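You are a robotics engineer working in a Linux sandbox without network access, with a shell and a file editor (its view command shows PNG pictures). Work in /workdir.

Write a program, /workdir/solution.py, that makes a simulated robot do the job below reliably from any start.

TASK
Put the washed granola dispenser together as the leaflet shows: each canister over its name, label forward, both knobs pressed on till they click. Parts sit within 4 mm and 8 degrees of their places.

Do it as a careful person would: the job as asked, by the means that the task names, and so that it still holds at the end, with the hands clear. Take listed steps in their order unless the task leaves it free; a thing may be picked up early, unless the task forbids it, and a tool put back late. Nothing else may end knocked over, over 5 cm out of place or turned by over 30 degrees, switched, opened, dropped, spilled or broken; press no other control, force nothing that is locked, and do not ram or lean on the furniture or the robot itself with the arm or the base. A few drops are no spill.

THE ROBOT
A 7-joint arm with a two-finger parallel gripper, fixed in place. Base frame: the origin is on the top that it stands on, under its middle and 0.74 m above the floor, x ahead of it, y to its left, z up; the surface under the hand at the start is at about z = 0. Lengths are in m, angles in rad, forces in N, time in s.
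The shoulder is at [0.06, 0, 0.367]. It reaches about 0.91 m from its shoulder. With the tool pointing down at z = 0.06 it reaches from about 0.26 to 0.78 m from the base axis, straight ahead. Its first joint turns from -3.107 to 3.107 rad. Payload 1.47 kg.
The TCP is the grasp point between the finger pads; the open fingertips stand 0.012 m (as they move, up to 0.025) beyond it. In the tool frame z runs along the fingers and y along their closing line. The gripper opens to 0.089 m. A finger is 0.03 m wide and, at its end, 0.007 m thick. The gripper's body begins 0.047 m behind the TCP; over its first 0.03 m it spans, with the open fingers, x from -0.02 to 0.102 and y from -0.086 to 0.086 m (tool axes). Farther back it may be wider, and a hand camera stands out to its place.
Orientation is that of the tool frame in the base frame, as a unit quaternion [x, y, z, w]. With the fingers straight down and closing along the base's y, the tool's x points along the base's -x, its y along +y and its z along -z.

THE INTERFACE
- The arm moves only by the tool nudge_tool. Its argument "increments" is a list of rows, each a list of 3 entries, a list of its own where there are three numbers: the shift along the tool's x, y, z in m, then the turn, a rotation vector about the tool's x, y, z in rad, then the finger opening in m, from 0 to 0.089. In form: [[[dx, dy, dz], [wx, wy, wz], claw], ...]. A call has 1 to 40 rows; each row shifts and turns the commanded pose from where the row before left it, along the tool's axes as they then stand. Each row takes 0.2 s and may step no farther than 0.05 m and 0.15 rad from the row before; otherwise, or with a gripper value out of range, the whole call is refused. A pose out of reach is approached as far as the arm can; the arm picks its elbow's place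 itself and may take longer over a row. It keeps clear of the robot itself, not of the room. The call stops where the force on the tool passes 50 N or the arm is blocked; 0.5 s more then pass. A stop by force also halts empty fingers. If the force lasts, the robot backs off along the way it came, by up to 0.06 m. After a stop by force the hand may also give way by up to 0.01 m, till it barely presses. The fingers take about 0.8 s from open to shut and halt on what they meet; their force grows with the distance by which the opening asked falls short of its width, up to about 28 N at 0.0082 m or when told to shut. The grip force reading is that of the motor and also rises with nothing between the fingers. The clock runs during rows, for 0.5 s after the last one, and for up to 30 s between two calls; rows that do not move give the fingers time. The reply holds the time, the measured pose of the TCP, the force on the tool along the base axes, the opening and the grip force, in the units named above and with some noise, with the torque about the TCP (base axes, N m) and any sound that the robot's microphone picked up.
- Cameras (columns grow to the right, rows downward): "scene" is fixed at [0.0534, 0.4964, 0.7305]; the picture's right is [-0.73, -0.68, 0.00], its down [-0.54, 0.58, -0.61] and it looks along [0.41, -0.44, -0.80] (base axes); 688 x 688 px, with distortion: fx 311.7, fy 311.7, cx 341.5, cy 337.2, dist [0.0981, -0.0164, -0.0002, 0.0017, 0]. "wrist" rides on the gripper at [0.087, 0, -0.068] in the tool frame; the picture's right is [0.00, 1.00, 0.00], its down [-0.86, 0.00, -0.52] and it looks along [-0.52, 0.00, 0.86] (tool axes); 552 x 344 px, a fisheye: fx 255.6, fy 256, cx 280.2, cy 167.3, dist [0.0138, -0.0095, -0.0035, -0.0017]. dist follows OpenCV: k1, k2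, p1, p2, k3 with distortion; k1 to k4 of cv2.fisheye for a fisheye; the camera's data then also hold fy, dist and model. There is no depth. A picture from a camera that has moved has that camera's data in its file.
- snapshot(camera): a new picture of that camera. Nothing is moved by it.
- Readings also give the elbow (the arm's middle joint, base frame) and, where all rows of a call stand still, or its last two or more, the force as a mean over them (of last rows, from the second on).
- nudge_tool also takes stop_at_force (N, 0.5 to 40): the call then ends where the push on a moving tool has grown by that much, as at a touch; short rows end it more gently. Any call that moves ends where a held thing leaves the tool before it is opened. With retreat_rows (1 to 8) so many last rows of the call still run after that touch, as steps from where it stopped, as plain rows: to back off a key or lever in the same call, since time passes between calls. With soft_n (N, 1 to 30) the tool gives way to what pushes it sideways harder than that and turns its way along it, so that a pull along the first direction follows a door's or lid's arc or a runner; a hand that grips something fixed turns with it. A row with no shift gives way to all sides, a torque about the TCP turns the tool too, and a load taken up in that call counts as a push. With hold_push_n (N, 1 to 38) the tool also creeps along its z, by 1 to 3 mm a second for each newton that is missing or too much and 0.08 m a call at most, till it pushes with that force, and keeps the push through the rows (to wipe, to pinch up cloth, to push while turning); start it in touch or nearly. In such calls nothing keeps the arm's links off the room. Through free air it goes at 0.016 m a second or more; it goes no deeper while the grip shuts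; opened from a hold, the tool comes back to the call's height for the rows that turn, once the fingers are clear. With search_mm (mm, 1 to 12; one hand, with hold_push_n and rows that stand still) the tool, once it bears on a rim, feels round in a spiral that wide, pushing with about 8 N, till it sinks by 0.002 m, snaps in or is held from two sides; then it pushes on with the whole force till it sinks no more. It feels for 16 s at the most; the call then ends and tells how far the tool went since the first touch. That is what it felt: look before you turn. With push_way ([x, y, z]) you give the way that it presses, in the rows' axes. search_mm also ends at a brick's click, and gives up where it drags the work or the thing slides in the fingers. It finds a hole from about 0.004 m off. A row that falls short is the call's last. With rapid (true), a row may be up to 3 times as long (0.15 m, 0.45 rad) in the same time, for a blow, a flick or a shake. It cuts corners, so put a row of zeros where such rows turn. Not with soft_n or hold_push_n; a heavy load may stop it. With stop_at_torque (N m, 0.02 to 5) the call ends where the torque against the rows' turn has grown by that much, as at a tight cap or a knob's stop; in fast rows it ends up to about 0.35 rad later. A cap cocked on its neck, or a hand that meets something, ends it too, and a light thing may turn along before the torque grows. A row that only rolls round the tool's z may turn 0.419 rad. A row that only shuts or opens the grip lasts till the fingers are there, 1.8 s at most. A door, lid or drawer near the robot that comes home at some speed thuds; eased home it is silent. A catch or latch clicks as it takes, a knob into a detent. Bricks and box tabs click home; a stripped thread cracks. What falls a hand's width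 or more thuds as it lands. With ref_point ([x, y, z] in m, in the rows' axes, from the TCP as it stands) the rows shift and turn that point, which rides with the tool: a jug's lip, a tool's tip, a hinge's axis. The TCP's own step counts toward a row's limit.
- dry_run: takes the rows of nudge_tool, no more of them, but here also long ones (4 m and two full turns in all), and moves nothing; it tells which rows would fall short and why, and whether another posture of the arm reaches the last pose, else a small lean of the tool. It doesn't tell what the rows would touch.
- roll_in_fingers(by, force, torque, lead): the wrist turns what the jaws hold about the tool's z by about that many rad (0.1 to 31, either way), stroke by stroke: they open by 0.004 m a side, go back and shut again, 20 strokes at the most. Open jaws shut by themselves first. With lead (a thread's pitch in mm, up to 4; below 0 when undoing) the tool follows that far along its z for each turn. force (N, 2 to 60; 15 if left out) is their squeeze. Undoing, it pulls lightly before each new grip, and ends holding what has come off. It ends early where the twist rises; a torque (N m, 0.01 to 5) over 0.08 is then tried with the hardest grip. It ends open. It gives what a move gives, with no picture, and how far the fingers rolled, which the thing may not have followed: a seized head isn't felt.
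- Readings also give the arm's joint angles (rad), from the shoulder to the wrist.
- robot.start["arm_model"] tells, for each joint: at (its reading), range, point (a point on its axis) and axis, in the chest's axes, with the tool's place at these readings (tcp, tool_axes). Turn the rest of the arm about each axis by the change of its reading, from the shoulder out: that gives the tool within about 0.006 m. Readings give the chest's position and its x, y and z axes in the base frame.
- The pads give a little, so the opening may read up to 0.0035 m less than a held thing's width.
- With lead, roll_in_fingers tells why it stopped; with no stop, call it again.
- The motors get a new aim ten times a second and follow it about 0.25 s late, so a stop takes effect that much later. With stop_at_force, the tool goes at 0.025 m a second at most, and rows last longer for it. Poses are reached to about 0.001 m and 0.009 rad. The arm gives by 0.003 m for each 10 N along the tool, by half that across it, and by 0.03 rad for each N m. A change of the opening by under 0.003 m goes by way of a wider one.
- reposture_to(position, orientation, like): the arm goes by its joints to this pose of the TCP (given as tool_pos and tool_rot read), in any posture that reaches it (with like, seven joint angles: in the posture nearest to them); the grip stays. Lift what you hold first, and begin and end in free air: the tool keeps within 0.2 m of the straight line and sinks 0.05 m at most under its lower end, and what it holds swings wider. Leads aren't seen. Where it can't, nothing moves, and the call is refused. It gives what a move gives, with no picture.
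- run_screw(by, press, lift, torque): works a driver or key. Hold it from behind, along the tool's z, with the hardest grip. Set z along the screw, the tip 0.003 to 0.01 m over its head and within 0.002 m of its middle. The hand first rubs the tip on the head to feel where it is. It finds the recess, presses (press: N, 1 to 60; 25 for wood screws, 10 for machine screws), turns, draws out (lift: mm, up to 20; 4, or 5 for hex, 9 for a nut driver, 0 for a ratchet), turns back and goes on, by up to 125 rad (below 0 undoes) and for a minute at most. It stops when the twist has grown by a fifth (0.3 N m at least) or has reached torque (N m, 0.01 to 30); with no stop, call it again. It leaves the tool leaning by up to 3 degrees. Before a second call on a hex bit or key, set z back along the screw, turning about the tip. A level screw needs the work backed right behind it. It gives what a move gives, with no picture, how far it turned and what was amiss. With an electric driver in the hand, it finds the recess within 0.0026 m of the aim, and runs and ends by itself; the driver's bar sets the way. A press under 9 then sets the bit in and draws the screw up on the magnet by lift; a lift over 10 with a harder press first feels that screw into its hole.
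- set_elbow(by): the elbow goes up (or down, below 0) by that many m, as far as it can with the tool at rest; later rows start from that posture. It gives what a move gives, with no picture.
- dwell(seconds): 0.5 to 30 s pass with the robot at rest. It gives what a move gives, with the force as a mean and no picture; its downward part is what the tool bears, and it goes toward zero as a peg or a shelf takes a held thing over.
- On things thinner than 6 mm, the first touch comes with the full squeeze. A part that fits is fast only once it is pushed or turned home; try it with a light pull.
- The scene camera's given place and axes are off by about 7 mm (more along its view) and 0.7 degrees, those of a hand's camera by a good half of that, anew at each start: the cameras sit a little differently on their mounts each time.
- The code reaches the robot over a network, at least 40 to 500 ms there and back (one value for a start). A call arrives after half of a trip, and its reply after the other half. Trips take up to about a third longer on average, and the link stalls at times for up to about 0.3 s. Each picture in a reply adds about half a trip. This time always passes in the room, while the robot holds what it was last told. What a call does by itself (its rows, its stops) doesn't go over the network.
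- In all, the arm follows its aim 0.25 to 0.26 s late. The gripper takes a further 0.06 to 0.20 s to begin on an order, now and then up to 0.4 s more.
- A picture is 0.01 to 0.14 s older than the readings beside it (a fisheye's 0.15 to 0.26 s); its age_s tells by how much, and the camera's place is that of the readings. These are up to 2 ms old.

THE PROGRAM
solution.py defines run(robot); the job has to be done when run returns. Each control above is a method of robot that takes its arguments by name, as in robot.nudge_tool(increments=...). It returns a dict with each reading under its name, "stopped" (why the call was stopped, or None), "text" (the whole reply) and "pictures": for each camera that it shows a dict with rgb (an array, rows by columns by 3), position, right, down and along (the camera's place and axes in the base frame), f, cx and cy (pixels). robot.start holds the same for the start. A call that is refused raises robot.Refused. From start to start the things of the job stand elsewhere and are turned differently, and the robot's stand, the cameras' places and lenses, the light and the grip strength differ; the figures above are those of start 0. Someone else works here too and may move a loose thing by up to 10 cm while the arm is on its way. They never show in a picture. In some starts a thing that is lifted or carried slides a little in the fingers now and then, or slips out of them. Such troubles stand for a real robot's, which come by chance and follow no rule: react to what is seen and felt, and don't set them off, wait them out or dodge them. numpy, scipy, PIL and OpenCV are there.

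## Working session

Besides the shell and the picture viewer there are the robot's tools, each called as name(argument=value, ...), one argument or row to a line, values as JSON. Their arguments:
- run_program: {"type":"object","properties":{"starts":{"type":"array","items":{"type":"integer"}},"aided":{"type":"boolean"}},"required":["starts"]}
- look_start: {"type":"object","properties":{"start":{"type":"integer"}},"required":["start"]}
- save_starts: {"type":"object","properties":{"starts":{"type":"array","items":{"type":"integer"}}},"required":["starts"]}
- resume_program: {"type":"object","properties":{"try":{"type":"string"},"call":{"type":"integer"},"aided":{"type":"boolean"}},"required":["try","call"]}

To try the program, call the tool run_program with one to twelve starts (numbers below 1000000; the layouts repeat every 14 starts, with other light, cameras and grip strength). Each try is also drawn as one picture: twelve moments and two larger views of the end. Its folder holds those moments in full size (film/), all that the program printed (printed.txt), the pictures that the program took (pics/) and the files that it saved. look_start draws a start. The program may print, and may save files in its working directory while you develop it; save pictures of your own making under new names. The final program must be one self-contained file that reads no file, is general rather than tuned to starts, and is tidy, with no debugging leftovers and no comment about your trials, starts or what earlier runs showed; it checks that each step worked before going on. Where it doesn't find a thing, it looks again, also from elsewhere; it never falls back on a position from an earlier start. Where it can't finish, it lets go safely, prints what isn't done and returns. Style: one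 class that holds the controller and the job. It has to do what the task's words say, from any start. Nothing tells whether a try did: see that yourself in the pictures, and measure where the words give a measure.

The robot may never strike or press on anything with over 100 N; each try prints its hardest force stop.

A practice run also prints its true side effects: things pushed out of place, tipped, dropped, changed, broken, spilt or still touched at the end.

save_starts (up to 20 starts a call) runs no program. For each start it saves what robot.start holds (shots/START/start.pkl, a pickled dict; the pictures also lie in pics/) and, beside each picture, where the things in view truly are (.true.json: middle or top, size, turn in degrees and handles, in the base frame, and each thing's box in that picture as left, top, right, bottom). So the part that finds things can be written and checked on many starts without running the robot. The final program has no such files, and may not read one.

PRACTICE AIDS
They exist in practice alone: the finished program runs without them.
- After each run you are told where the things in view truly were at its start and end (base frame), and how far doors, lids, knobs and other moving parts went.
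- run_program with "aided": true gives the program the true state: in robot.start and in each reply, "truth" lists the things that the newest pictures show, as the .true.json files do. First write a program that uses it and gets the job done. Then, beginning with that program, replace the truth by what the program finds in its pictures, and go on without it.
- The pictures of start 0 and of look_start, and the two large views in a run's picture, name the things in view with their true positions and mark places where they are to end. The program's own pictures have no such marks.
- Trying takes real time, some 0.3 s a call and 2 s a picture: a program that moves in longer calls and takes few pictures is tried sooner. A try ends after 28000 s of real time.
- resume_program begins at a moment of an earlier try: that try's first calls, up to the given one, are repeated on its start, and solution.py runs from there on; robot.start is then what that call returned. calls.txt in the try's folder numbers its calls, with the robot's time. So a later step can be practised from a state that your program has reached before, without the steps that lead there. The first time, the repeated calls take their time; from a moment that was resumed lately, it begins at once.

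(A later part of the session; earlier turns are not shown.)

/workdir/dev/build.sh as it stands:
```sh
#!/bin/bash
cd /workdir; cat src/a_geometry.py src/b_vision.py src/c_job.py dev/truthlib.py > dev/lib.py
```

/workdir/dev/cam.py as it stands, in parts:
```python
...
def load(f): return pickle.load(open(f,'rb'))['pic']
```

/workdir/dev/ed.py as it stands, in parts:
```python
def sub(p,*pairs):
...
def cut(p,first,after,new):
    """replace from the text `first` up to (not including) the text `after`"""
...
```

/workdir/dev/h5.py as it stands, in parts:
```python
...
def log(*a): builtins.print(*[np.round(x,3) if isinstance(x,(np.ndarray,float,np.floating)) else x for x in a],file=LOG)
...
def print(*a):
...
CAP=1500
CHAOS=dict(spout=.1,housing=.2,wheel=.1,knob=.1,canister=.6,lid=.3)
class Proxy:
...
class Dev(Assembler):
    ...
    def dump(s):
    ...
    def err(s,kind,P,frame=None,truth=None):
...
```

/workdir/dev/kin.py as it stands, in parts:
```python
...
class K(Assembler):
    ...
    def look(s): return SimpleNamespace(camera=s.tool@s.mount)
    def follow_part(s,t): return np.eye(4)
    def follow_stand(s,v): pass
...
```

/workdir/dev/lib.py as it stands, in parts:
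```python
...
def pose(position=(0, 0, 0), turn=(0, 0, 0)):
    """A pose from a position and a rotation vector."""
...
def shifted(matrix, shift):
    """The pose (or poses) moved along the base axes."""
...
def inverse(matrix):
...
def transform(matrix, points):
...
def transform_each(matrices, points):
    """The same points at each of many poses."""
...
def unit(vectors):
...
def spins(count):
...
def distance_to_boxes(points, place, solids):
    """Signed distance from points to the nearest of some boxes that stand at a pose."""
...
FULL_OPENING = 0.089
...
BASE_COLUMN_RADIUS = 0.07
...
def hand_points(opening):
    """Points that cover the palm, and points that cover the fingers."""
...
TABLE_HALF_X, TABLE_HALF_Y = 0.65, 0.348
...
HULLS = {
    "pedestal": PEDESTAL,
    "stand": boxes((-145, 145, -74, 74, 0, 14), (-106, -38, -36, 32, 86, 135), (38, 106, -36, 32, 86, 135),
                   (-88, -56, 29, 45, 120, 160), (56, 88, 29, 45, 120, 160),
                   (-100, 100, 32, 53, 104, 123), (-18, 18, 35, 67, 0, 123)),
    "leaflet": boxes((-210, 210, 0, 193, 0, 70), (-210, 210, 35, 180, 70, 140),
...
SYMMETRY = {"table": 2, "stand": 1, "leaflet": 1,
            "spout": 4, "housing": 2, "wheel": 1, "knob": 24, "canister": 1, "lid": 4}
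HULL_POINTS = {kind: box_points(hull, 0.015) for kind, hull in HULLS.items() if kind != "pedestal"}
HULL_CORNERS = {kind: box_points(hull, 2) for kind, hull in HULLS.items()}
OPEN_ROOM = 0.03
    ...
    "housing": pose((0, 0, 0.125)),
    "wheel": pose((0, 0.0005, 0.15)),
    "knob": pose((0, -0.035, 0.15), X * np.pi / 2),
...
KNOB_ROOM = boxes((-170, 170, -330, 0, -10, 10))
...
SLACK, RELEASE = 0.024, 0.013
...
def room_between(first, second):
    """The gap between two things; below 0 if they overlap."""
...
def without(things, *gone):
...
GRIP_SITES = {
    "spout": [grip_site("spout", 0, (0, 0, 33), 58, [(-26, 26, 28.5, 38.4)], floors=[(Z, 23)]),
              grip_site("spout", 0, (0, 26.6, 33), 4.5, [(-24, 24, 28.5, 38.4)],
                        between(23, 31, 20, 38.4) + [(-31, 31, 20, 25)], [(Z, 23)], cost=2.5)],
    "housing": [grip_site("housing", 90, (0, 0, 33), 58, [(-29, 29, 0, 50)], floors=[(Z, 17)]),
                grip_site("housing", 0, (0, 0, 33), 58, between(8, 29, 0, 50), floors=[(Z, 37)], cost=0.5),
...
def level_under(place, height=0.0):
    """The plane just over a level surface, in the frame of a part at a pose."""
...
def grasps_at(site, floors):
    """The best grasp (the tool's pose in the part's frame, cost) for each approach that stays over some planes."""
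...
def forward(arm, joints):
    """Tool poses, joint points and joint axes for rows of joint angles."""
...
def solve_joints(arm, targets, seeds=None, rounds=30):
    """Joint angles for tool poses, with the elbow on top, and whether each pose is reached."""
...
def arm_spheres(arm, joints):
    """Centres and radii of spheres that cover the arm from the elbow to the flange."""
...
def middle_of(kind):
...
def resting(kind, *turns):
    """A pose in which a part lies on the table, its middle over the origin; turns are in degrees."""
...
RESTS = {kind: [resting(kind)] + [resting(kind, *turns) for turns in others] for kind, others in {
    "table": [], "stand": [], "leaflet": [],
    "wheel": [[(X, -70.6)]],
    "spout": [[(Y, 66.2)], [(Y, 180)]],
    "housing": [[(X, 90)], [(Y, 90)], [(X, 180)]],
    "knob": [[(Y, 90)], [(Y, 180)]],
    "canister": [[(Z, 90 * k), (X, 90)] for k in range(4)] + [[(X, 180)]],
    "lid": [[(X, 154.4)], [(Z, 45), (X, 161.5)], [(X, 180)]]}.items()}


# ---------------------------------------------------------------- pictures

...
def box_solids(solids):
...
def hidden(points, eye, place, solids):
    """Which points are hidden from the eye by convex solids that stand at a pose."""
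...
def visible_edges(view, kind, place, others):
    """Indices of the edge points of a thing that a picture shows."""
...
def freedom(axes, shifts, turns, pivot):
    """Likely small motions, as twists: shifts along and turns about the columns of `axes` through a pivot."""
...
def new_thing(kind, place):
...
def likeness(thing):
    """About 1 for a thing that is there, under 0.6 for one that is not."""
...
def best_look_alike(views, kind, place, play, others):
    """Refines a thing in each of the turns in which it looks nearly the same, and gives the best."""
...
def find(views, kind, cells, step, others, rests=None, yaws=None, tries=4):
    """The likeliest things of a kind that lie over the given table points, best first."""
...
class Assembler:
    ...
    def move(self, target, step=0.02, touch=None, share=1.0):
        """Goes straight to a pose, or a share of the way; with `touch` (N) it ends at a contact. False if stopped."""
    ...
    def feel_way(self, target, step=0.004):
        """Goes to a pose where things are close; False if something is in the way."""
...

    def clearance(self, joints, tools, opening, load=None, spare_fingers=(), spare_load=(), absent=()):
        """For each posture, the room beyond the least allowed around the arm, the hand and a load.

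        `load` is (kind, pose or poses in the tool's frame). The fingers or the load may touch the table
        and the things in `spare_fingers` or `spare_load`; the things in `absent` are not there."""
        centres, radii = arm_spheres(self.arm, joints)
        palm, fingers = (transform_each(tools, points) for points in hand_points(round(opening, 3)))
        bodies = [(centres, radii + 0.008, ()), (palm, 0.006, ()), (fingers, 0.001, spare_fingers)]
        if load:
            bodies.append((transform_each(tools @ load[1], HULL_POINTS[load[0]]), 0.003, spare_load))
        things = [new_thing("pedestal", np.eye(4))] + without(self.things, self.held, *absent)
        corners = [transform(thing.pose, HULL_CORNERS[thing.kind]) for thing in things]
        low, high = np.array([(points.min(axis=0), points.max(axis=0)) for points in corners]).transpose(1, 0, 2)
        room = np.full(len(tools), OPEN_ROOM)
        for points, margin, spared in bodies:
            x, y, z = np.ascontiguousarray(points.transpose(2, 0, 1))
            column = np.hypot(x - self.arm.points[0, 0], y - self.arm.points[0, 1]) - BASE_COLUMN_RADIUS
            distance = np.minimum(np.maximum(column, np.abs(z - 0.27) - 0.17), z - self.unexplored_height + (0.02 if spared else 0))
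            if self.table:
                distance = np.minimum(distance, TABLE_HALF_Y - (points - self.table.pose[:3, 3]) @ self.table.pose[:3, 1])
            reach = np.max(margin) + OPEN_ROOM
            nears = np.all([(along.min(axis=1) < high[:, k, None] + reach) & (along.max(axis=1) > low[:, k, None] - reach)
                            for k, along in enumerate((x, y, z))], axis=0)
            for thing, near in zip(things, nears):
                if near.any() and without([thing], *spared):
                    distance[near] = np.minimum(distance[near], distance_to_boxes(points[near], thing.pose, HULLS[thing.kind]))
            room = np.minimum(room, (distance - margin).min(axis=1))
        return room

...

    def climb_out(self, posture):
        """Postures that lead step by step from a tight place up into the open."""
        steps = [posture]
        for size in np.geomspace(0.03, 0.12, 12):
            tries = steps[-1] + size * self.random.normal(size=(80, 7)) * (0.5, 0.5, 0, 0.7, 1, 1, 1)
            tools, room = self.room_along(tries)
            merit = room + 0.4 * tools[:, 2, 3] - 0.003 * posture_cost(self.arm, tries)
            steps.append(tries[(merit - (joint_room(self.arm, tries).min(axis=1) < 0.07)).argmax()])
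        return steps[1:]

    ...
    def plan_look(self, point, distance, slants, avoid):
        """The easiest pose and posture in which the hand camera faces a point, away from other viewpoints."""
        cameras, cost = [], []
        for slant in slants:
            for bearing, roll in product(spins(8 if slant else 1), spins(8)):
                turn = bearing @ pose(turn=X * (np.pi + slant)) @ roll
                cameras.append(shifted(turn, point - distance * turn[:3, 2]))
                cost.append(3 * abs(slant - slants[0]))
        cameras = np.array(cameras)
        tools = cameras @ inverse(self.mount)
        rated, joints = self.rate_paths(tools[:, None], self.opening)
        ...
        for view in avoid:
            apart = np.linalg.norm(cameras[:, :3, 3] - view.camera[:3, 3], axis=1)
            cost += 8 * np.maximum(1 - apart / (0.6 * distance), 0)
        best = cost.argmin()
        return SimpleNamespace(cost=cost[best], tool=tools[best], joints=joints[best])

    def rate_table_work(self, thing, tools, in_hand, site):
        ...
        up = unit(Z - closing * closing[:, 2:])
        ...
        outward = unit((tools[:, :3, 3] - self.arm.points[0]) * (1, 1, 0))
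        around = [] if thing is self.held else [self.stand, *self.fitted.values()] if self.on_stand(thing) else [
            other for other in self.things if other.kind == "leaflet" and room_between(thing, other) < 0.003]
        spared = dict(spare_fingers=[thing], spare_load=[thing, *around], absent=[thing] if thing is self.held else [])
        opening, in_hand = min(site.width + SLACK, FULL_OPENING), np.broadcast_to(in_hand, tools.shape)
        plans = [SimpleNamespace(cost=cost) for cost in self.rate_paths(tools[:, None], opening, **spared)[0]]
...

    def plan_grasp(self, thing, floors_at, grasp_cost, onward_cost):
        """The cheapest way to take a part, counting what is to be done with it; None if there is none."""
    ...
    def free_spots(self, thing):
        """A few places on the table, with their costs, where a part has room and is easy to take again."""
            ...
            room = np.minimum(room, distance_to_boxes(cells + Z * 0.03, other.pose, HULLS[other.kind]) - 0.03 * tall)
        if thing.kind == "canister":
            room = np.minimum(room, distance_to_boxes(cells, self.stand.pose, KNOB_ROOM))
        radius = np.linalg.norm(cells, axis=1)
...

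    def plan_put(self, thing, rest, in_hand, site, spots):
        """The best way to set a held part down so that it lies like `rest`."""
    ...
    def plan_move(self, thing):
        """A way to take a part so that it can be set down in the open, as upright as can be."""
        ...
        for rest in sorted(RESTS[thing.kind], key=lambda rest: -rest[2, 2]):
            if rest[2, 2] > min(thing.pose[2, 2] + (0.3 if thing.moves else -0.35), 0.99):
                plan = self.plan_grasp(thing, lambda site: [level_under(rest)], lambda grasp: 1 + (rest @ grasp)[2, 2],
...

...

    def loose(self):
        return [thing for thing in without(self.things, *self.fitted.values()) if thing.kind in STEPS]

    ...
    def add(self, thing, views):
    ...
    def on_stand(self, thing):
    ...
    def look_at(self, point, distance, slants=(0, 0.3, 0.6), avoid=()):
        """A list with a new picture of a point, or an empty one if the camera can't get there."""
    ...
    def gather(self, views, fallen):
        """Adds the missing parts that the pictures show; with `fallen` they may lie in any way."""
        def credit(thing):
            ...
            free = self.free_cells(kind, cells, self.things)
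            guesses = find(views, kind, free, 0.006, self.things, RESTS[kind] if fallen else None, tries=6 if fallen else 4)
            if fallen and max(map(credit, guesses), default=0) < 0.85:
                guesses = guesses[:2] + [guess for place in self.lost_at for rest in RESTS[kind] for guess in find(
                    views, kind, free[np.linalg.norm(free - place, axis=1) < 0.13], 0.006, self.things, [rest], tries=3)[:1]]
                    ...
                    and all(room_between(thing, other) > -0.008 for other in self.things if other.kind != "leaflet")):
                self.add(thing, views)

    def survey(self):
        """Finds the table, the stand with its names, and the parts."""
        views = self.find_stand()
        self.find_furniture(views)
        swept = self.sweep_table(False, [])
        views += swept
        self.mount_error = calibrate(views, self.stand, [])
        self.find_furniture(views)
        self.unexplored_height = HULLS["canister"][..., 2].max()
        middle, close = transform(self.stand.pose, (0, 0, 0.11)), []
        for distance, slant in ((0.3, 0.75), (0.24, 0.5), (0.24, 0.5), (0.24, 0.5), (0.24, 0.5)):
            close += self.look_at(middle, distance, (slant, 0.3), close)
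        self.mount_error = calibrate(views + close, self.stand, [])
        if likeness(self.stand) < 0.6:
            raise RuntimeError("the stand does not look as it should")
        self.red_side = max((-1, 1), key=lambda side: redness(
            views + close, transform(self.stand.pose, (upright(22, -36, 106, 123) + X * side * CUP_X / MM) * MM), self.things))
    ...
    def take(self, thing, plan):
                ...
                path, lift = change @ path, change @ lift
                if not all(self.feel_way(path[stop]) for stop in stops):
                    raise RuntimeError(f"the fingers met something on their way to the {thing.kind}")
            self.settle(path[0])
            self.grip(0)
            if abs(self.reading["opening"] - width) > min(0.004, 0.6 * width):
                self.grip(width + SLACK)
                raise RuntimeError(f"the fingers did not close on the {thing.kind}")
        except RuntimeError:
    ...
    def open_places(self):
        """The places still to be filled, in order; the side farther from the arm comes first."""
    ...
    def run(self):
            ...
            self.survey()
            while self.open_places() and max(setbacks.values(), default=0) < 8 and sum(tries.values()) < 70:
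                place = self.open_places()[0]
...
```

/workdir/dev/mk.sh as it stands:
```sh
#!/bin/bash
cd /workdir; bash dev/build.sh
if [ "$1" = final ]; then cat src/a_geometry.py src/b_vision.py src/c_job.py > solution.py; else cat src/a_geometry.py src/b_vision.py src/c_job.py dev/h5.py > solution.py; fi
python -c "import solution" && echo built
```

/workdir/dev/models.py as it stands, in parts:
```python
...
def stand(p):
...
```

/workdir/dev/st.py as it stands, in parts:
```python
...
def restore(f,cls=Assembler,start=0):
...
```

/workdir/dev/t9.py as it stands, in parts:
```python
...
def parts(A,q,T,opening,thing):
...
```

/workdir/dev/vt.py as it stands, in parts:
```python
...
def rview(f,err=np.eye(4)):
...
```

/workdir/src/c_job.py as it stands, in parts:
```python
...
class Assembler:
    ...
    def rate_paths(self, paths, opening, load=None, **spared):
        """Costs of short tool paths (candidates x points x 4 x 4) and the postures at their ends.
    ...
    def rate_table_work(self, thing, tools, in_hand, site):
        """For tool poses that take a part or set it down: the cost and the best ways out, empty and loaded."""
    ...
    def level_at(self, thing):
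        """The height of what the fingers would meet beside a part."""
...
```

```bash
cd /workdir/dev && cat > u8.py <<'E'
from st import *
from t9 import parts
def why(A,h):
    print(np.round(h.pose,3),[(t.kind,t.pose[:3,3]) for t in A.things if t is not h and room_between(t,h)<0.1]); t0=time.time(); p=A.plan_move(h); print('move',p and p.cost,time.time()-t0)
    for n,site in enumerate(GRIP_SITES[h.kind]):
        T=np.array([P@g for P in h.pose@np.array(spins(SYMMETRY[h.kind])) for g,c in grasps_at(site,[level_under(P)])])
        if not len(T): print(' site',n,'none'); continue
        q,ok=solve_joints(A.arm,T); o=parts(A,q,T,site.width+SLACK,h); M=np.array(list(o.values())); names=list(o)
        for j in np.argsort(-np.where(ok,M.min(0),-1+M.min(0)))[:2]:
            print(' site',n,len(T),ok.sum(),ok[j],'z',T[j,:3,2],'x',T[j,:3,0],q[j],[(names[a],int(1000*M[a,j])) for a in np.argsort(M[:,j])[:3]])
if __name__=='__main__':
  for d,s,ps in (('019_start34','s0679',(0,0)),('019_start39','s0422',(0,0))):
    L=sorted(glob.glob(f'../runs/{d}/p*_sweep*.pkl'))
    A=restore(f'../runs/{d}/{s}.pkl')
    n0=int(s[1:]); V=[]
    for f in L:
        c=pickle.load(open(f,'rb'))['call']
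        if n0<c<n0+(62 if '34' in d else 24): V.append(rview(f,A.mount_error))
    print(d,len(V)); A.lost_at=[np.array([0.2366,0.2964,0])] if '34' in d else [np.array([0.2272,0.3913,0])]
    A.reading=V[-1].rec['state']['reading']
    t0=time.time(); A.gather(V,True); print(time.time()-t0); h=A.things[-1]
    pickle.dump(h.pose,open(f'can_{d}.pkl','wb'))
    why(A,h)
E
python u8.py
```

```text
019_start34 15
163.72467422485352
[[-0.23 -0.77  0.6   0.21]
 [ 0.27 -0.64 -0.72  0.34]
 [ 0.94 -0.    0.35  0.03]
 [ 0.    0.    0.    1.  ]] [('stand', array([0.37, 0.26, 0.  ])), ('spout', array([0.42, 0.31, 0.09])), ('spout', array([0.32, 0.21, 0.09])), ('housing', array([0.42, 0.31, 0.13])), ('housing', array([0.32, 0.21, 0.12])), ('wheel', array([0.43, 0.31, 0.15])), ('wheel', array([0.32, 0.21, 0.15])), ('knob', array([0.35, 0.19, 0.15])), ('canister', array([0.42, 0.31, 0.16]))]
move None 0.06539702415466309
 site 0 30 22 True z [ 0.03 -0.03 -1.  ] x [ 0.64 -0.77  0.05] [ 0.81  0.01  0.    2.9  -0.2   0.24  1.89] [('palm-housing7', -14), ('palm-stand0', -12), ('palm-wheel9', -9)]
 site 0 30 22 True z [ 0.03 -0.03 -1.  ] x [-0.64  0.77 -0.05] [ 0.81  0.01  0.    2.9  -0.2   0.24 -1.26] [('palm-housing7', -14), ('palm-stand0', -12), ('palm-wheel9', -9)]
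 site 1 38 38 True z [ 0.17  0.96 -0.23] x [-0.96  0.11 -0.26] [0.15 0.44 0.   2.89 1.94 1.4  1.12] [('palm-stand0', -9), ('fing-stand0', -7), ('palm-housing7', -2)]
 site 1 38 38 True z [ 0.31  0.93 -0.2 ] x [ 0.92 -0.24  0.29] [ 0.17  0.49  0.    2.93  2.09  1.51 -2.13] [('palm-stand0', -11), ('palm-housing7', -7), ('fing-stand0', -6)]
 site 2 30 28 True z [ 0.03 -0.03 -1.  ] x [ 0.64 -0.77  0.05] [ 0.79  0.24  0.    2.56 -0.13  0.35  1.8 ] [('palm-housing7', -16), ('fing-stand0', -16), ('palm-stand0', -13)]
 site 2 30 28 True z [ 0.03 -0.03 -1.  ] x [-0.64  0.77 -0.05] [ 0.79  0.24  0.    2.56 -0.13  0.35 -1.34] [('palm-housing7', -16), ('fing-stand0', -16), ('palm-stand0', -13)]
 site 3 38 38 True z [-0.36  0.87 -0.34] x [0.9  0.41 0.1 ] [ 0.12  0.81  0.    2.36  1.31  1.22 -1.7 ] [('palm-stand0', -24), ('palm-tab', -23), ('palm-spout5', -15)]
 site 3 38 38 True z [-0.36  0.87 -0.34] x [-0.9  -0.41 -0.1 ] [0.12 0.81 0.   2.36 1.31 1.22 1.44] [('palm-stand0', -24), ('palm-tab', -23), ('palm-spout5', -15)]
 site 4 26 26 True z [ 0.36 -0.44 -0.82] x [ 0.52 -0.63  0.57] [ 1.4   0.58  0.    2.19 -0.59  0.89  2.78] [('palm-canister13', 12), ('arm-ped', 44), ('fing-tab', 48)]
 site 4 26 26 True z [ 0.36 -0.44 -0.82] x [-0.52  0.63 -0.57] [ 1.4   0.58  0.    2.19 -0.59  0.89 -0.36] [('palm-canister13', 12), ('palm-tab', 33), ('arm-ped', 44)]
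 site 5 none
019_start39 7
101.09010171890259
[[ 0.89 -0.01 -0.45  0.18]
 [ 0.45  0.01  0.89  0.44]
 [-0.   -1.    0.01  0.05]
 [ 0.    0.    0.    1.  ]] []
move None 0.28386926651000977
 site 0 none
 site 1 26 6 True z [ 0.25 -0.49 -0.83] x [ 0.38 -0.74  0.55] [ 1.52  1.41  0.    0.55 -0.28  1.7   2.66] [('palm-canister13', 1), ('fing-tab', 51), ('arm-ped', 54)]
 site 1 26 6 True z [ 0.25 -0.49 -0.83] x [-0.38  0.74 -0.55] [ 1.52  1.41  0.    0.55 -0.28  1.7  -0.48] [('palm-canister13', 1), ('palm-tab', 48), ('fing-tab', 51)]
 site 2 38 8 True z [ 0.99 -0.12 -0.01] x [-0.12 -0.99 -0.01] [ 1.92  1.37  0.    1.05 -1.2   1.87 -2.22] [('arm-ped', -24), ('palm-canister13', 1), ('palm-tab', 34)]
 site 2 38 8 True z [ 0.99 -0.12 -0.01] x [0.12 0.99 0.01] [ 1.92  1.37  0.    1.05 -1.2   1.87  0.92] [('arm-ped', -24), ('palm-canister13', 1), ('palm-tab', 34)]
 site 3 26 8 True z [ 0.25 -0.49 -0.83] x [ 0.38 -0.74  0.55] [ 1.65  1.08  0.    1.16 -0.22  1.45  2.83] [('palm-canister13', 1), ('arm-ped', 13), ('fing-tab', 51)]
 site 3 26 8 True z [ 0.25 -0.49 -0.83] x [-0.38  0.74 -0.55] [ 1.65  1.08  0.    1.16 -0.22  1.45 -0.31] [('palm-canister13', 1), ('arm-ped', 13), ('palm-tab', 48)]
 site 4 none
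 site 5 30 23 True z [-0.33  0.65 -0.69] x [-0.31  0.61  0.73] [ 1.08  0.53  0.    2.38  1.97  0.7  -2.85] [('palm-canister13', 15), ('arm-housing7', 35), ('arm-stand0', 41)]
 site 5 30 23 True z [-0.33  0.65 -0.69] x [ 0.31 -0.61 -0.73] [1.08 0.53 0.   2.38 1.97 0.7  0.29] [('palm-tab', 13), ('palm-canister13', 15), ('arm-housing7', 35)]
```

```bash
cd /workdir/dev && cat > u9.py <<'E'
from st import *
for d,s in (('019_start34','s0741'),('019_start39','s0445')):
    A=restore(f'../runs/{d}/{s}.pkl'); h=new_thing('canister',pickle.load(open(f'can_{d}.pkl','rb'))); A.things.append(h)
    print([ (t.kind,np.round(t.pose[:2,3],2)) for t in A.things if not A.on_stand(t)], A.table.pose[:2,3])
    sp=A.free_spots(h); print(sp)
    for rest in RESTS['canister']:
        t0=time.time(); p=A.plan_grasp(h, lambda site: [level_under(rest)], lambda grasp: 1 + (rest @ grasp)[2, 2], lambda in_hand, site: 0)
        print(np.round(rest[2,:3],1),p and p.cost, p and A.plan_put(h,rest,p.in_hand,p.site,sp).cost,time.time()-t0)
E
python u9.py
```

```text
[('stand', array([0.37, 0.26])), ('leaflet', array([0.47, 0.64])), ('lid', array([ 0.2 , -0.08])), ('lid', array([0.67, 0.38])), ('canister', array([0.21, 0.34]))] [0.33 0.3 ]
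[(array([0.16, 0.38, 0.  ]), np.float64(0.17056080057080086)), (array([0.09, 0.36, 0.  ]), np.float64(0.9736157893184609)), (array([0.18, 0.45, 0.  ]), np.float64(1.082133286631169)), (array([0.23, 0.39, 0.  ]), np.float64(1.9577378909099439))]
[0. 0. 1.] None None 0.09012246131896973
[0. 1. 0.] None None 0.06593537330627441
[1. 0. 0.] None None 0.17079424858093262
[ 0. -1.  0.] None None 0.042642831802368164
[-1. -0.  0.] None None 0.04842257499694824
[ 0.  0. -1.] None None 0.1123652458190918
[('stand', array([0.4 , 0.17])), ('leaflet', array([0.75, 0.31])), ('lid', array([0.83, 0.08])), ('lid', array([0.02, 0.25])), ('canister', array([0.18, 0.44]))] [0.4  0.23]
[(array([0.21, 0.4 , 0.  ]), np.float64(0.13844247788697464)), (array([0.29, 0.4 , 0.  ]), np.float64(0.2894420140762347)), (array([0.37, 0.4 , 0.  ]), np.float64(0.43623798309398565)), (array([0.15, 0.44, 0.  ]), np.float64(0.7544447276795492))]
[0. 0. 1.] None None 0.0730433464050293
[0. 1. 0.] None None 0.048612356185913086
[1. 0. 0.] None None 0.0351719856262207
[ 0. -1.  0.] None None 0.14433646202087402
[-1. -0.  0.] None None 0.03910636901855469
[ 0.  0. -1.] None None 0.11809825897216797
```

```bash
cd /workdir/dev && cat > u9.py <<'E'
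from st import *
for d,s in (('019_start34','s0741'),('019_start39','s0445')):
    A=restore(f'../runs/{d}/{s}.pkl'); h=new_thing('canister',pickle.load(open(f'can_{d}.pkl','rb'))); A.things.append(h)
    for n,site in enumerate(GRIP_SITES['canister']):
        G=[g for g,c in grasps_at(site,[level_under(h.pose,A.level_at(h))])]
        print(n,len(G),[len(grasps_at(site,[level_under(r),level_under(h.pose,A.level_at(h))])) for r in RESTS['canister']])
        if not G: continue
        G=np.array(G); P=A.rate_table_work(h,h.pose@G,inverse(G),site)
        first=A.rate_paths((h.pose@G)[:,None],min(site.width+SLACK,FULL_OPENING),spare_fingers=[h])[0]
        print('  first',np.isfinite(first).sum(),'empty',sum(np.isfinite(p.empty.cost) for p in P),'loaded',sum(np.isfinite(p.loaded.cost) for p in P))
E
python u9.py; sed -n 243,262p ../src/c_job.py
```

```text
0 30 [30, 30, 26, 0, 18, 0]
  first 0 empty 0 loaded 0
1 38 [38, 26, 38, 26, 0, 0]
  first 0 empty 0 loaded 0
2 30 [30, 0, 26, 30, 18, 0]
  first 0 empty 0 loaded 0
3 38 [38, 26, 0, 26, 38, 0]
  first 0 empty 0 loaded 0
4 26 [0, 0, 26, 0, 8, 26]
  first 6 empty 6 loaded 0
5 0 [0, 0, 0, 0, 0, 0]
0 0 [0, 0, 0, 0, 0, 0]
1 26 [26, 14, 26, 26, 0, 0]
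  first 0 empty 0 loaded 0
2 38 [38, 0, 26, 38, 26, 0]
  first 0 empty 0 loaded 0
3 26 [26, 14, 0, 26, 26, 0]
  first 0 empty 0 loaded 0
4 0 [0, 0, 0, 0, 0, 0]
5 30 [0, 12, 0, 30, 0, 30]
  first 14 empty 14 loaded 0
        plans = [SimpleNamespace(cost=cost) for cost in self.rate_paths(tools[:, None], opening, **spared)[0]]
        for name, rise, ways in (("empty", up, [up, back] if site.on_rim else [up, back, level]),
                                 ("loaded", Z, [Z, back, level, outward])):
            best = [SimpleNamespace(cost=np.inf, joints=self.joints) for _ in tools]
            for length, (way, extra) in product((0.06, 0.04), zip(ways, (0, 0.05, 0.6, 0.6))):
                extra += length < 0.06
                live = np.flatnonzero([np.isfinite(plan.cost) and found.cost > plan.cost + extra + 0.4
                                       for plan, found in zip(plans, best)])
                if len(live):
                    load = (thing.kind, in_hand[live]) if name == "loaded" else None
                    paths = way_out(tools, rise, way, length)[live]
                    costs, postures = self.rate_paths(paths, site.width if load else opening, load, **spared)
                    for k, cost, path, joints in zip(live, costs + extra, paths, postures):
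                        if cost < best[k].cost:
                            best[k] = SimpleNamespace(cost=cost, path=path, joints=joints)
            for plan, found in zip(plans, best):
                plan.cost = max(plan.cost, found.cost)
                setattr(plan, name, found)
        return plans
```

```bash
cd /workdir && cp -r src src_v4 && cd dev && cat ed.py && grep -n "PRINT\|^TAKE lid\|follow lid\|STOP" ../runs/019_start37/log.txt | tail -42 | cut -c1-210
```

```text
def sub(p,*pairs):
    p='/workdir/src/'+{'a':'a_geometry.py','b':'b_vision.py','c':'c_job.py','h':'../dev/h5.py','k':'../dev/kin.py'}[p]
    s=open(p).read()
    for a,b in zip(pairs[::2],pairs[1::2]):
        assert s.count(a)==1,(s.count(a),a)
        s=s.replace(a,b)
    open(p,'w').write(s)
def cut(p,first,after,new):
    """replace from the text `first` up to (not including) the text `after`"""
    p='/workdir/src/'+{'a':'a_geometry.py','b':'b_vision.py','c':'c_job.py','h':'../dev/h5.py','k':'../dev/kin.py'}[p]
    s=open(p).read(); assert s.count(first)==1,(s.count(first),first); i=s.index(first); j=s.index(after,i+len(first))
    open(p,'w').write(s[:i]+new+s[j:])
161:   STOP 500 nudge_tool 19 3 move/press_home/press_home/insert/insert t 991.5 [0.5706, 0.1216, 0.2967] F [1.7, 0.3, -1.8] op 0.0029 25.1 stopped in row 17: the force on the tool changed by as much as was ask
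173:   STOP 539 nudge_tool 20 3 move/press_home/press_home/insert/insert t 1060.1 [0.3783, 0.172, 0.2945] F [-0.1, -1.1, -1.0] op 0.0026 25.5 stopped in row 19: the force on the tool changed by as much as was a
178:TAKE lid [0.439 0.37  0.   ] cost 0.138 lean 0 t 1069.1 call 546 cpu 240
179:   p097_follow_part follow lid 0.298 err [-0.2  0.1 -0.5] yaw -0.1 tilt 0/0 like [(1.11, 221), (1.11, 221), (0.22, 192), (0.17, 253)] 
180:   p098_follow_part follow lid 0.345 err [-0.5  0.2 -0.5] yaw 0.0 tilt 0/0 like [(0.99, 183), (0.98, 183), (0.33, 127), (0.36, 109)] 
182:PRINT CHAOS lid 0.31 0.3
183:   STOP 565 nudge_tool 4 None insert/advance/advance/run/run t 1104.2 [0.5305, 0.3098, 0.296] F [-0.8, 0.6, -0.3] op 0.0316 0.0 None ['mean force: [0.02, -0.09, -0.04]', 'heard: thud']
184:PRINT Setback: the lid slipped out of the fingers.
202:TAKE lid [0.041 0.373 0.   ] cost 0.481 lean 15 t 1136.7 call 590 cpu 256
203:   p106_follow_part follow lid 0.38 err [ 0.4 -0.7 -0.5] yaw -0.4 tilt 0/0 like [(1.0, 221), (1.0, 221), (0.23, 207), (0.16, 244)] 
204:   p107_follow_part follow lid 0.633 err [ 0.5 -1.3 -0.5] yaw -0.3 tilt 0/0 like [(1.03, 222), (1.04, 222), (0.41, 133), (0.39, 144)] 
206:   STOP 610 reposture_to 0 None travel/insert/insert/advance/advance t 1185.8 [0.5102, 0.2203, 0.4607] F [0.2, 0.3, 0.2] op 0.0002 21.2 None ['heard: thud']
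207:PRINT Setback: the lid slipped out of the fingers.
225:TAKE lid [0.55  0.292 0.   ] cost 1.207 lean 0 t 1215.4 call 632 cpu 274
226:   p115_follow_part follow lid 0.297 err [ 0.  -0.8 -0.5] yaw -0.3 tilt 0/0 like [(0.97, 221), (0.92, 221), (0.26, 217), (0.39, 247)] 
227:   STOP 640 nudge_tool 2 4 move/feel_way/take/take/advance t 1246.6 [0.5502, 0.291, 0.0452] F [0.2, 0.3, 1.4] op 0.0477 0.1 stopped in row 2: the force on the tool changed by as much as was asked; the comma
228:   STOP 641 nudge_tool 7 4 move/feel_way/take/take/advance t 1248.2 [0.5497, 0.2911, 0.045] F [0.2, -1.5, 2.0] op 0.0477 0.0 stopped in row 4: the force on the tool changed by as much as was asked; the comm
229:PRINT Setback: the fingers met something on their way to the lid.
231:TAKE lid [0.55  0.292 0.   ] cost 1.221 lean 0 t 1252.4 call 644 cpu 276
232:   p116_follow_part follow lid 77.288 err [ 0.5 -2.  -6.5] yaw -0.3 tilt 0/7 like [(0.82, 221), (0.42, 221), (0.93, 196), (0.16, 187)] 
233:PRINT Setback: the lid is not where it was.
235:TAKE lid [0.494 0.345 0.   ] cost 0.136 lean 0 t 1262.1 call 650 cpu 277
236:   p117_follow_part follow lid 2.05 err [ 1.2 -4.  -6.5] yaw -0.1 tilt 0/7 like [(0.83, 221), (0.36, 192), (0.58, 221), (0.44, 194)] 
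237:   STOP 657 nudge_tool 2 4 move/feel_way/take/take/advance t 1277.1 [0.4942, 0.3451, 0.0441] F [-0.2, 0.1, 0.5] op 0.0477 0.0 stopped in row 2: the force on the tool changed by as much as was asked; the com
238:   STOP 658 nudge_tool 6 4 move/feel_way/take/take/advance t 1278.8 [0.4948, 0.3447, 0.0442] F [-0.7, 0.1, 0.3] op 0.0477 0.2 stopped in row 5: the force on the tool changed by as much as was asked; the com
239:PRINT Setback: the fingers met something on their way to the lid.
241:TAKE lid [0.494 0.343 0.   ] cost 0.136 lean 0 t 1283.0 call 661 cpu 279
242:   p118_follow_part follow lid 3.721 err [-0.7  0.3 -6.5] yaw -0.2 tilt 0/7 like [(0.81, 221), (0.76, 221), (0.46, 157), (0.22, 203)] 
243:   STOP 669 nudge_tool 2 4 move/feel_way/take/take/advance t 1301.0 [0.4919, 0.3464, 0.0437] F [-0.2, 0.8, 0.4] op 0.0477 0.5 stopped in row 2: the force on the tool changed by as much as was asked; the com
244:   STOP 670 nudge_tool 5 4 move/feel_way/take/take/advance t 1302.7 [0.4926, 0.3461, 0.0438] F [-0.2, 0.6, 2.0] op 0.0477 0.3 stopped in row 5: the force on the tool changed by as much as was asked; the com
245:PRINT Setback: the fingers met something on their way to the lid.
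247:TAKE lid [0.492 0.346 0.   ] cost 0.136 lean 0 t 1307.1 call 673 cpu 280
248:   p119_follow_part follow lid 3.319 err [ 0.2 -2.5 -6.5] yaw -2.3 tilt 0/7 like [(0.85, 251), (0.42, 199), (0.82, 251), (0.29, 209)] 
249:   STOP 681 nudge_tool 2 4 move/feel_way/take/take/advance t 1324.7 [0.4938, 0.3428, 0.0444] F [-1.3, 0.9, 1.7] op 0.0476 0.0 stopped in row 2: the force on the tool changed by as much as was asked; the com
250:   STOP 682 nudge_tool 6 4 move/feel_way/take/take/advance t 1326.1 [0.4931, 0.3421, 0.0444] F [0.6, -0.5, 0.8] op 0.0478 0.3 stopped in row 4: the force on the tool changed by as much as was asked; the com
251:PRINT Setback: the fingers met something on their way to the lid.
253:TAKE lid [0.494 0.344 0.   ] cost 0.136 lean 0 t 1330.6 call 685 cpu 282
254:   p120_follow_part follow lid 3.798 err [ 1.2 -0.1 -6.5] yaw 0.7 tilt 0/7 like [(0.88, 251), (0.61, 219), (0.87, 251), (0.27, 180)] 
255:   STOP 693 nudge_tool 2 4 move/feel_way/take/take/advance t 1349.2 [0.4965, 0.3457, 0.0444] F [-1.1, -0.6, 2.8] op 0.0478 0.1 stopped in row 2: the force on the tool changed by as much as was asked; the co
256:   STOP 694 nudge_tool 6 4 move/feel_way/take/take/advance t 1350.9 [0.4968, 0.3461, 0.0442] F [-0.1, 0.1, 1.6] op 0.048 0.7 stopped in row 5: the force on the tool changed by as much as was asked; the comm
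257:PRINT Setback: the fingers met something on their way to the lid.
258:PRINT Not done: left lid, right lid.
```

```bash
cd /workdir/dev && cat > e1.py <<'E'
from ed import *
cut('c','    def clearance(self, joints','    def climb_out','''    def nearness(self, points, reach, spared=(), absent=()):
        """For rows of points, how far each point is from the nearest thing, if that is within `reach`.

        With any things `spared`, these and the table may be touched; those `absent` are not there."""
        x, y, z = np.ascontiguousarray(points.transpose(2, 0, 1))
        column = np.hypot(x - self.arm.points[0, 0], y - self.arm.points[0, 1]) - BASE_COLUMN_RADIUS
        distance = np.minimum(np.maximum(column, np.abs(z - 0.27) - 0.17), z - self.unexplored_height + 0.02 * bool(spared))
        if self.table:
            distance = np.minimum(distance, TABLE_HALF_Y - (points - self.table.pose[:3, 3]) @ self.table.pose[:3, 1])
        low, high = (np.array([end(along, axis=1) for along in (x, y, z)]).T for end in (np.min, np.max))
        for thing in [new_thing("pedestal", np.eye(4))] + without(self.things, self.held, *spared, *absent):
            corners = transform(thing.pose, HULL_CORNERS[thing.kind])
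            near = ((low < corners.max(axis=0) + reach) & (high > corners.min(axis=0) - reach)).all(axis=1)
            if near.any():
                distance[near] = np.minimum(distance[near], distance_to_boxes(points[near], thing.pose, HULLS[thing.kind]))
        return distance

    def clearance(self, joints, tools, opening, load=None, load_margin=0.003, spare_fingers=(), spare_load=(), absent=()):
        """For each posture, the room beyond the least allowed around the arm, the hand and a load.

        `load` is (kind, pose or poses in the tool's frame). The fingers and the load may touch what they spare."""
        centres, radii = arm_spheres(self.arm, joints)
        palm, fingers = (transform_each(tools, points) for points in hand_points(round(opening, 3)))
        bodies = [(centres, radii + 0.008, ()), (palm, 0.006, ()), (fingers, 0.001, spare_fingers)]
        if load:
            bodies.append((transform_each(tools @ load[1], HULL_POINTS[load[0]]), load_margin, spare_load))
        rooms = [(self.nearness(points, np.max(margin) + OPEN_ROOM, spared, absent) - margin).min(axis=1)
                 for points, margin, spared in bodies]
        return np.minimum(np.min(rooms, axis=0), OPEN_ROOM)

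    def room_along(self, joints):
        """The tool's poses at some postures, and the room around the robot and what it holds."""
        tools, load = forward(self.arm, joints)[0], self.held and (self.held.kind, self.held.in_hand)
        return tools, self.clearance(joints, tools, max(self.opening, self.reading["opening"]), load)

''')
cut('c','        around = [] if thing is self.held','        opening, in_hand = min(site','''        spared = dict(spare_fingers=[thing], spare_load=[thing], absent=[thing] if thing is self.held else [])
        if thing is not self.held:
            spared["spare_load"] += [self.stand, *self.fitted.values()] if self.on_stand(thing) else []
            room = self.nearness(transform_each(thing.pose[None], HULL_POINTS[thing.kind]), OPEN_ROOM, spared["spare_load"])
            spared["load_margin"] = min(room.min() - 0.004, 0.003)
''')
sub('c','''(0.3 if thing.moves else -0.35)''','''(0.3 if thing.moves else -0.5)''',
'''        if thing.kind == "canister":
            room = np.minimum(room, distance_to_boxes(cells, self.stand.pose, KNOB_ROOM))''','''        if thing.kind == "canister" and any(kind == "knob" for kind, _ in self.open_places()):
            room = np.minimum(room, distance_to_boxes(cells, self.stand.pose, KNOB_ROOM))''',
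'''                if not all(self.feel_way(path[stop]) for stop in stops):
                    raise RuntimeError(f"the fingers met something on their way to the {thing.kind}")
''','''                if not all(self.feel_way(path[stop]) for stop in stops):
                    short = (self.tool - path[0])[:3, 3] + 0.002 * unit((path[1] - path[0])[:3, 3])
                    if np.linalg.norm(short) > 0.012:
                        raise RuntimeError(f"the fingers met something on their way to the {thing.kind}")
                    path, lift = shifted(path, short), shifted(lift, short)
                    self.move(path[0], 0.004)
''',
'''max(setbacks.values(), default=0) < 8 and sum(tries.values()) < 70''','''max(setbacks.values(), default=0) < 12 and sum(tries.values()) < 80''')
sub('a','"wheel": pose((0, 0.0005, 0.15))','"wheel": pose((0, 0.0002, 0.15))')
E
python e1.py && bash build.sh && python u9.py | grep first; python w3.py 019 -v | tail -22
```

```text
  first 0 empty 0 loaded 0
  first 0 empty 0 loaded 0
  first 0 empty 0 loaded 0
  first 0 empty 0 loaded 0
  first 6 empty 6 loaded 4
  first 0 empty 0 loaded 0
  first 0 empty 0 loaded 0
  first 0 empty 0 loaded 0
  first 14 empty 14 loaded 14
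019_start30 221 off [-0.  -0.1] end [0.2 0.8] ew [-0.2  0.4] eh [-0.5 -0.7] tilt 90 z [0.0, 0.14, -0.99] fy -32.1 heights [14, 12, 10, 7, 2]
019_start30 316 off [-0.  -1.1] end [ 0.8 -0.5] ew [-0.1  1. ] eh [-0.2  0.2] tilt 90 z [-0.56, -0.0, -0.83] fy -31.3 heights [10, 0]
019_start33 289 off [-0.   0.9] end [-0.8  2.2] ew [0.5 0.8] eh [0.3 0.8] tilt 90 z [0.0, 0.14, -0.99] fy -31.8 heights [25, 25]
019_start33 304 off [ 1.  -1.1] end [ 0.3 -0.3] ew [0.6 1.1] eh [1.3 0.8] tilt 89 z [-0.0, 0.12, -0.99] fy -32.3 heights [13, 3]
019_start33 346 off [-1.   0.9] end [-1.5 -0.2] ew [0.7 0.9] eh [-0.5  1. ] tilt 90 z [0.55, -0.14, -0.82] fy -32.6 heights [10, 0]
019_start34 262 off [-0.7  0.7] end [-0.1  0.8] ew [0.7 1. ] eh [0.1 0.3] tilt 90 z [-0.0, 0.14, -0.99] fy -32.5 heights [26, 24, 24]
019_start34 309 off [-0.  0.] end [-1.1  1. ] ew [0.7 1.3] eh [0.9 0.4] tilt 90 z [-0.0, 0.14, -0.99] fy -31.8 heights [19, 14, 9, 6]
019_start37 269 off [ 0.  -0.1] end [ 0.6 -0.9] ew [-0.3  0.4] eh [0.5 0. ] tilt 89 z [-0.0, 0.18, -0.98] fy -30.9 heights [15, 4]
019_start37 308 off [ 0.  -0.1] end [ 0.2 -1. ] ew [-0.3  0.2] eh [ 0.4 -0.6] tilt 90 z [-0.56, 0.0, -0.83] fy -31.9 heights [10, 0]
019_start39 220 off [-1.  -0.1] end [-0.4  1.2] ew [0.4 1.2] eh [0.  0.7] tilt 90 z [-0.0, 0.14, -0.99] fy -31.8 heights [14, 12, 11, 7, 6]
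019_start39 260 off [1.  0.9] end [0.9 1.1] ew [-0.1  0.1] eh [0.5 0.3] tilt 90 z [-0.56, -0.0, -0.83] fy -32.0 heights [11, 10, 8, 8]
019_start39 273 off [ 0.  -1.1] end [-0.3 -2.1] ew [0.  1.2] eh [-0.5  0.3] tilt 89 z [-0.56, -0.03, -0.83] fy -31.1 heights [10, 0]
019_start41 238 off [ 0.  -1.1] end [0.8 0.4] ew [-0.1  1.5] eh [0.4 0. ] tilt 91 z [-0.0, 0.14, -0.99] fy -32.2 heights [14, 11, 6, 3]
019_start41 276 off [ 1.  -1.1] end [0.5 0.3] ew [0.3 0.8] eh [1.1 0.3] tilt 90 z [-0.31, 0.14, -0.94] fy -33.5 heights [11, 9, 6, 4]
14 stopped 4.0 mean [0.02, -0.18, 0.84, 0.27] std [0.63, 0.78, 0.43, 0.48]
ok y [-1.1 -1.1 -1.1 -1.1 -0.1 -0.1 -0.1 -0.1  0.9  0.9]
```

```bash
cd /workdir/dev && cat > e2.py <<'E'
from ed import *
sub('c','''            cost += 8 * np.maximum(1 - apart / (0.6 * distance), 0)
''','''            cost += 8 * np.maximum(1 - apart / (0.6 * distance), 0)
        for thing in self.obstacles() if avoid else ():
            cost += 6 * hidden(cameras[:, :3, 3], point, thing.pose, box_solids(HULLS[thing.kind]))
''',
'''for thing in [new_thing("pedestal", np.eye(4))] + without(self.things, self.held, *spared, *absent):''',
'''for thing in without(self.obstacles(), *spared, *absent):''',
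'''    def loose(self):''','''    def obstacles(self):
        return [new_thing("pedestal", np.eye(4))] + without(self.things, self.held)

    def loose(self):''',
'''            guesses = find(views, kind, free, 0.006, self.things, RESTS[kind] if fallen else None, tries=6 if fallen else 4)
''','''            rests = RESTS[kind] + TIPPED.get(kind, []) if fallen else RESTS[kind][:1]
            guesses = find(views, kind, free, 0.006, self.things, rests, tries=6 if fallen else 4)
''','for rest in RESTS[kind] for guess in find(','for rest in rests for guess in find(',
'''                self.add(thing, views)

    def survey''','''                self.add(thing, views)
                if fallen and (credit(thing) < 0.9 or thing.kind == "canister"):
                    self.check_find(thing, views)

    def check_find(self, thing, views):
        """Looks at a part that was found from two new places, and strikes it off if it is not there."""
        middle, others, close = transform(thing.pose, middle_of(thing.kind)), without(self.things, thing), []
        for _ in range(2):
            close += self.look_at(middle, 0.28, (0.3, 0, 0.6, 0.9), views + close)
        play = freedom(np.eye(3), [0.002] * 3, [0.03] * 3, middle)
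        self.things = others
        if close and likeness(best_look_alike(close, thing.kind, thing.pose, play, others)) > 0.68:
            thing.pose = best_look_alike(views + close, thing.kind, thing.pose, play, others).pose
            self.add(thing, views + close)
        else:
            self.mirages.append(thing.pose[:3, 3])

    def survey''')
sub('b','''    "lid": [[(X, 154.4)], [(Z, 45), (X, 161.5)], [(X, 180)]]}.items()}
''','''    "lid": [[(X, 154.4)], [(Z, 45), (X, 161.5)], [(X, 180)]]}.items()}
# Ways in which a fallen part may lie, too unsteady to set it down in.
TIPPED = {"canister": [resting("canister", (Z, 90 * k), (X, 68.5)) for k in range(4)]}
''')
sub('h','''    def follow_part(s,t):''','''    def check_find(s,t,v):
        l=likeness(t); super().check_find(t,v); log('  ',s.tag,'check',t.kind,t.pose[:3,3],l,t.seen,any(x is t for x in s.things),s.err(t.kind,t.pose,truth=list(s.seen_truth.values())),*s.last)
    def follow_part(s,t):''')
E
python e2.py && bash build.sh && cat > x5.py <<'E'
from st import *
def views(A,d,lo,hi):
    V=[]
    for f in sorted(glob.glob(f'../runs/{d}/p*_sweep*.pkl')):
        if lo<pickle.load(open(f,'rb'))['call']<hi: V.append(rview(f,A.mount_error))
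    return V
class B(Assembler):
    def check_find(s,t,v):
        s.things=without(s.things,t); m=transform(t.pose,middle_of(t.kind))
        near=sorted(s.later,key=lambda v:-len(visible_edges(v,t.kind,t.pose,s.things))/np.linalg.norm(v.camera[:3,3]-m))[:2]
        f=best_look_alike(near,t.kind,t.pose,freedom(np.eye(3),[0.002]*3,[0.03]*3,m),s.things)
        print('  cand',np.round(t.pose[:3,3],3),np.round(t.pose[2,2],2),round(likeness(t),2),t.seen,'later',round(likeness(f),2),f.seen)
for d,s,lo,hi,l2,h2,at_ in (('019_start34','s0568',568,591,599,679,(0.2366,0.2964,0)),('019_start39','s0445',445,469,479,551,(0.18,0.437,0))):
    A=restore(f'../runs/{d}/{s}.pkl',B); V=views(A,d,lo,hi); A.later=views(A,d,l2,h2); A.lost_at=[np.array(at_)]; t0=time.time(); A.gather(V,True); print(d,len(V),time.time()-t0)
E
python x5.py
```

```text
  cand [0.21 0.34 0.03] 0.36 0.69 2217 later 0.86 1011
  cand [0.21 0.34 0.03] 0.36 0.69 2217 later 0.86 1011
  cand [0.21 0.34 0.03] 0.36 0.69 2217 later 0.86 1011
  cand [0.21 0.34 0.03] 0.36 0.69 2217 later 0.86 1011
019_start34 6 164.95227360725403
  cand [0.18 0.44 0.05] 0.01 0.88 1949 later 0.73 1011
  cand [0.18 0.44 0.05] 0.01 0.88 1949 later 0.73 1011
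  cand [0.18 0.44 0.05] 0.01 0.88 1949 later 0.73 1011
  cand [0.18 0.44 0.05] 0.01 0.88 1949 later 0.73 1011
  cand [ 0.75 -0.05  0.04] 0.32 0.76 474 later 0.31 1038
  cand [ 0.9  -0.06  0.03] 0.32 0.62 523 later 0.5 1019
  cand [0.14 0.52 0.14] -1.0 0.61 1614 later 0.41 926
019_start39 6 149.39919304847717
```

```bash
cd /workdir/dev && python - <<'E'
from ed import *
sub('c','play, others)) > 0.68:','play, others)) > 0.62:')
sub('h','CHAOS=dict(spout=.1,housing=.2,wheel=.1,knob=.1,canister=.6,lid=.3)','CHAOS={}')
E
bash mk.sh && (python kin.py 0 1 2 3 4 5 6 > k1.txt 2>&1 & python kin.py 7 8 9 10 11 12 13 > k2.txt 2>&1; wait); cat k1.txt k2.txt | cut -c1-330
```

```text
built
0  sp0.8/0 sp1.0/8 ho0.4/0 hoB1.6/0 wh1.0/7 wh1.7/7 kn1.6/56 kn3.4/24 caC1.0/15 ca0.7/0 liA0.8/16 liA1.7/40 {'The dispenser is put together.': 1} bad 1 19s
1  sp0.8/0 sp0.9/0 ho0.5/7 ho1.0/15 wh1.0/8 wh1.3/7 kn1.7/56 kn3.2/15 caC1.6/0>put li4.7/40>put caA0.7/0 ca0.9/0 li1.1/32 li1.6/15[rt None 6s] liA1.8/24 {'Setback: there is no clear way.': 1, 'The dispenser is put together.': 1} bad 0 44s
2  sp0.8/0 sp1.0/0 ho0.4/0 ho1.5/15 wh1.0/8 wh1.4/15 kn1.7/48 kn3.8/32 caA0.8/7 ca0.7/0 liC1.0/15 li2.3/48 {'The dispenser is put together.': 1} bad 0 17s
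3  sp0.8/0 sp0.8/0 ho0.6/8 ho0.8/7 wh1.0/7 whB1.7/19 kn1.7/48 kn1.7/55 caC0.7/0 ca0.7/0 liA0.9/15 liB1.2/32 {'The dispenser is put together.': 1} bad 0 20s
4  sp0.8/0 sp1.3/15 ho0.5/7 ho2.0/24 wh1.0/7 wh1.1/8 kn1.8/48 kn2.1/48 li3.8/32>put caA0.7/0 ca1.6/15 liB0.2/0 liC0.5/15 {'The dispenser is put together.': 1} bad 1 26s
5  sp1.0/0 ho3.4/7>put spA8.3/40>put sp1.2/7 ho0.4/0 ho0.6/7 wh1.0/7 whC3.1/34 kn2.3/48 kn4.2/31 caC0.7/0 caC0.8/0 li0.3/7 liC0.7/15 {'The dispenser is put together.': 1} bad 1 39s
6  sp0.8/0 sp1.0/7 ho0.5/7 ca2.0/0>put hoB2.8/15 wh1.0/7 wh1.3/7 kn2.4/47 ca4.8/0>put kn1.8/48 liB3.9/24>put ca0.7/0 ca0.7/0 liB0.3/7 li1.4/24 {'The dispenser is put together.': 1} bad 1 53s
7  sp0.9/0 sp3.1/24 ho0.4/0 ho0.4/0 wh1.0/7 whA1.7/19 kn1.7/56 kn3.8/32 liA3.2/32>put caA1.3/15 caA0.7/0 liB0.1/0 liA0.7/15 {'The dispenser is put together.': 1} bad 0 26s
8  sp0.9/0 sp1.4/15 ho0.4/0 ho3.7/40 wh1.0/7 whB2.8/17 kn1.8/47 kn3.6/15 ca1.4/24 ca0.8/7 liB1.3/24 liA1.9/40 {'The dispenser is put together.': 1} bad 0 19s
9  sp0.8/0 sp1.0/7 ho0.4/0 ho1.0/15 wh1.0/7 whD2.4/34 kn1.8/48 kn2.2/48 liC2.8/32>put li4.0/48>put caA0.7/0 ca0.7/0 liA0.1/0 liC0.5/15 {'The dispenser is put together.': 1} bad 1 21s
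10  sp0.8/0 sp1.0/8 ho0.5/8 hoB1.5/0 wh1.0/7 whB1.8/19 kn1.8/48 kn2.5/40 liB3.1/32>put caC0.7/0 ca1.0/15 liC0.2/0 liB0.3/7 {'The dispenser is put together.': 1} bad 0 20s
11  sp1.0/7 sp1.0/7 ho1.3/7 hoB4.5/24 wh1.0/8 whD2.8/34 kn2.2/48 kn3.8/32 caA0.7/0 ca0.7/0 li0.5/15 liC2.5/31 {'The dispenser is put together.': 1} bad 0 20s
12  sp1.0/0 sp1.2/7 ho2.0/40 hoC6.5/24 wh1.0/7 whD2.4/34 kn2.0/48 kn4.2/32 caA0.7/0 ca0.7/0 li0.3/7 liC1.0/16 {'The dispenser is put together.': 1} bad 0 19s
13  sp0.8/0 sp0.9/0 ho0.7/8 hoB1.5/0 wh1.0/7 whB1.7/19 kn1.7/56 kn2.1/48 liA4.4/31>put caB0.7/0 caC0.8/7 liC0.3/7 liA1.4/24 {'The dispenser is put together.': 1} bad 0 30s
```

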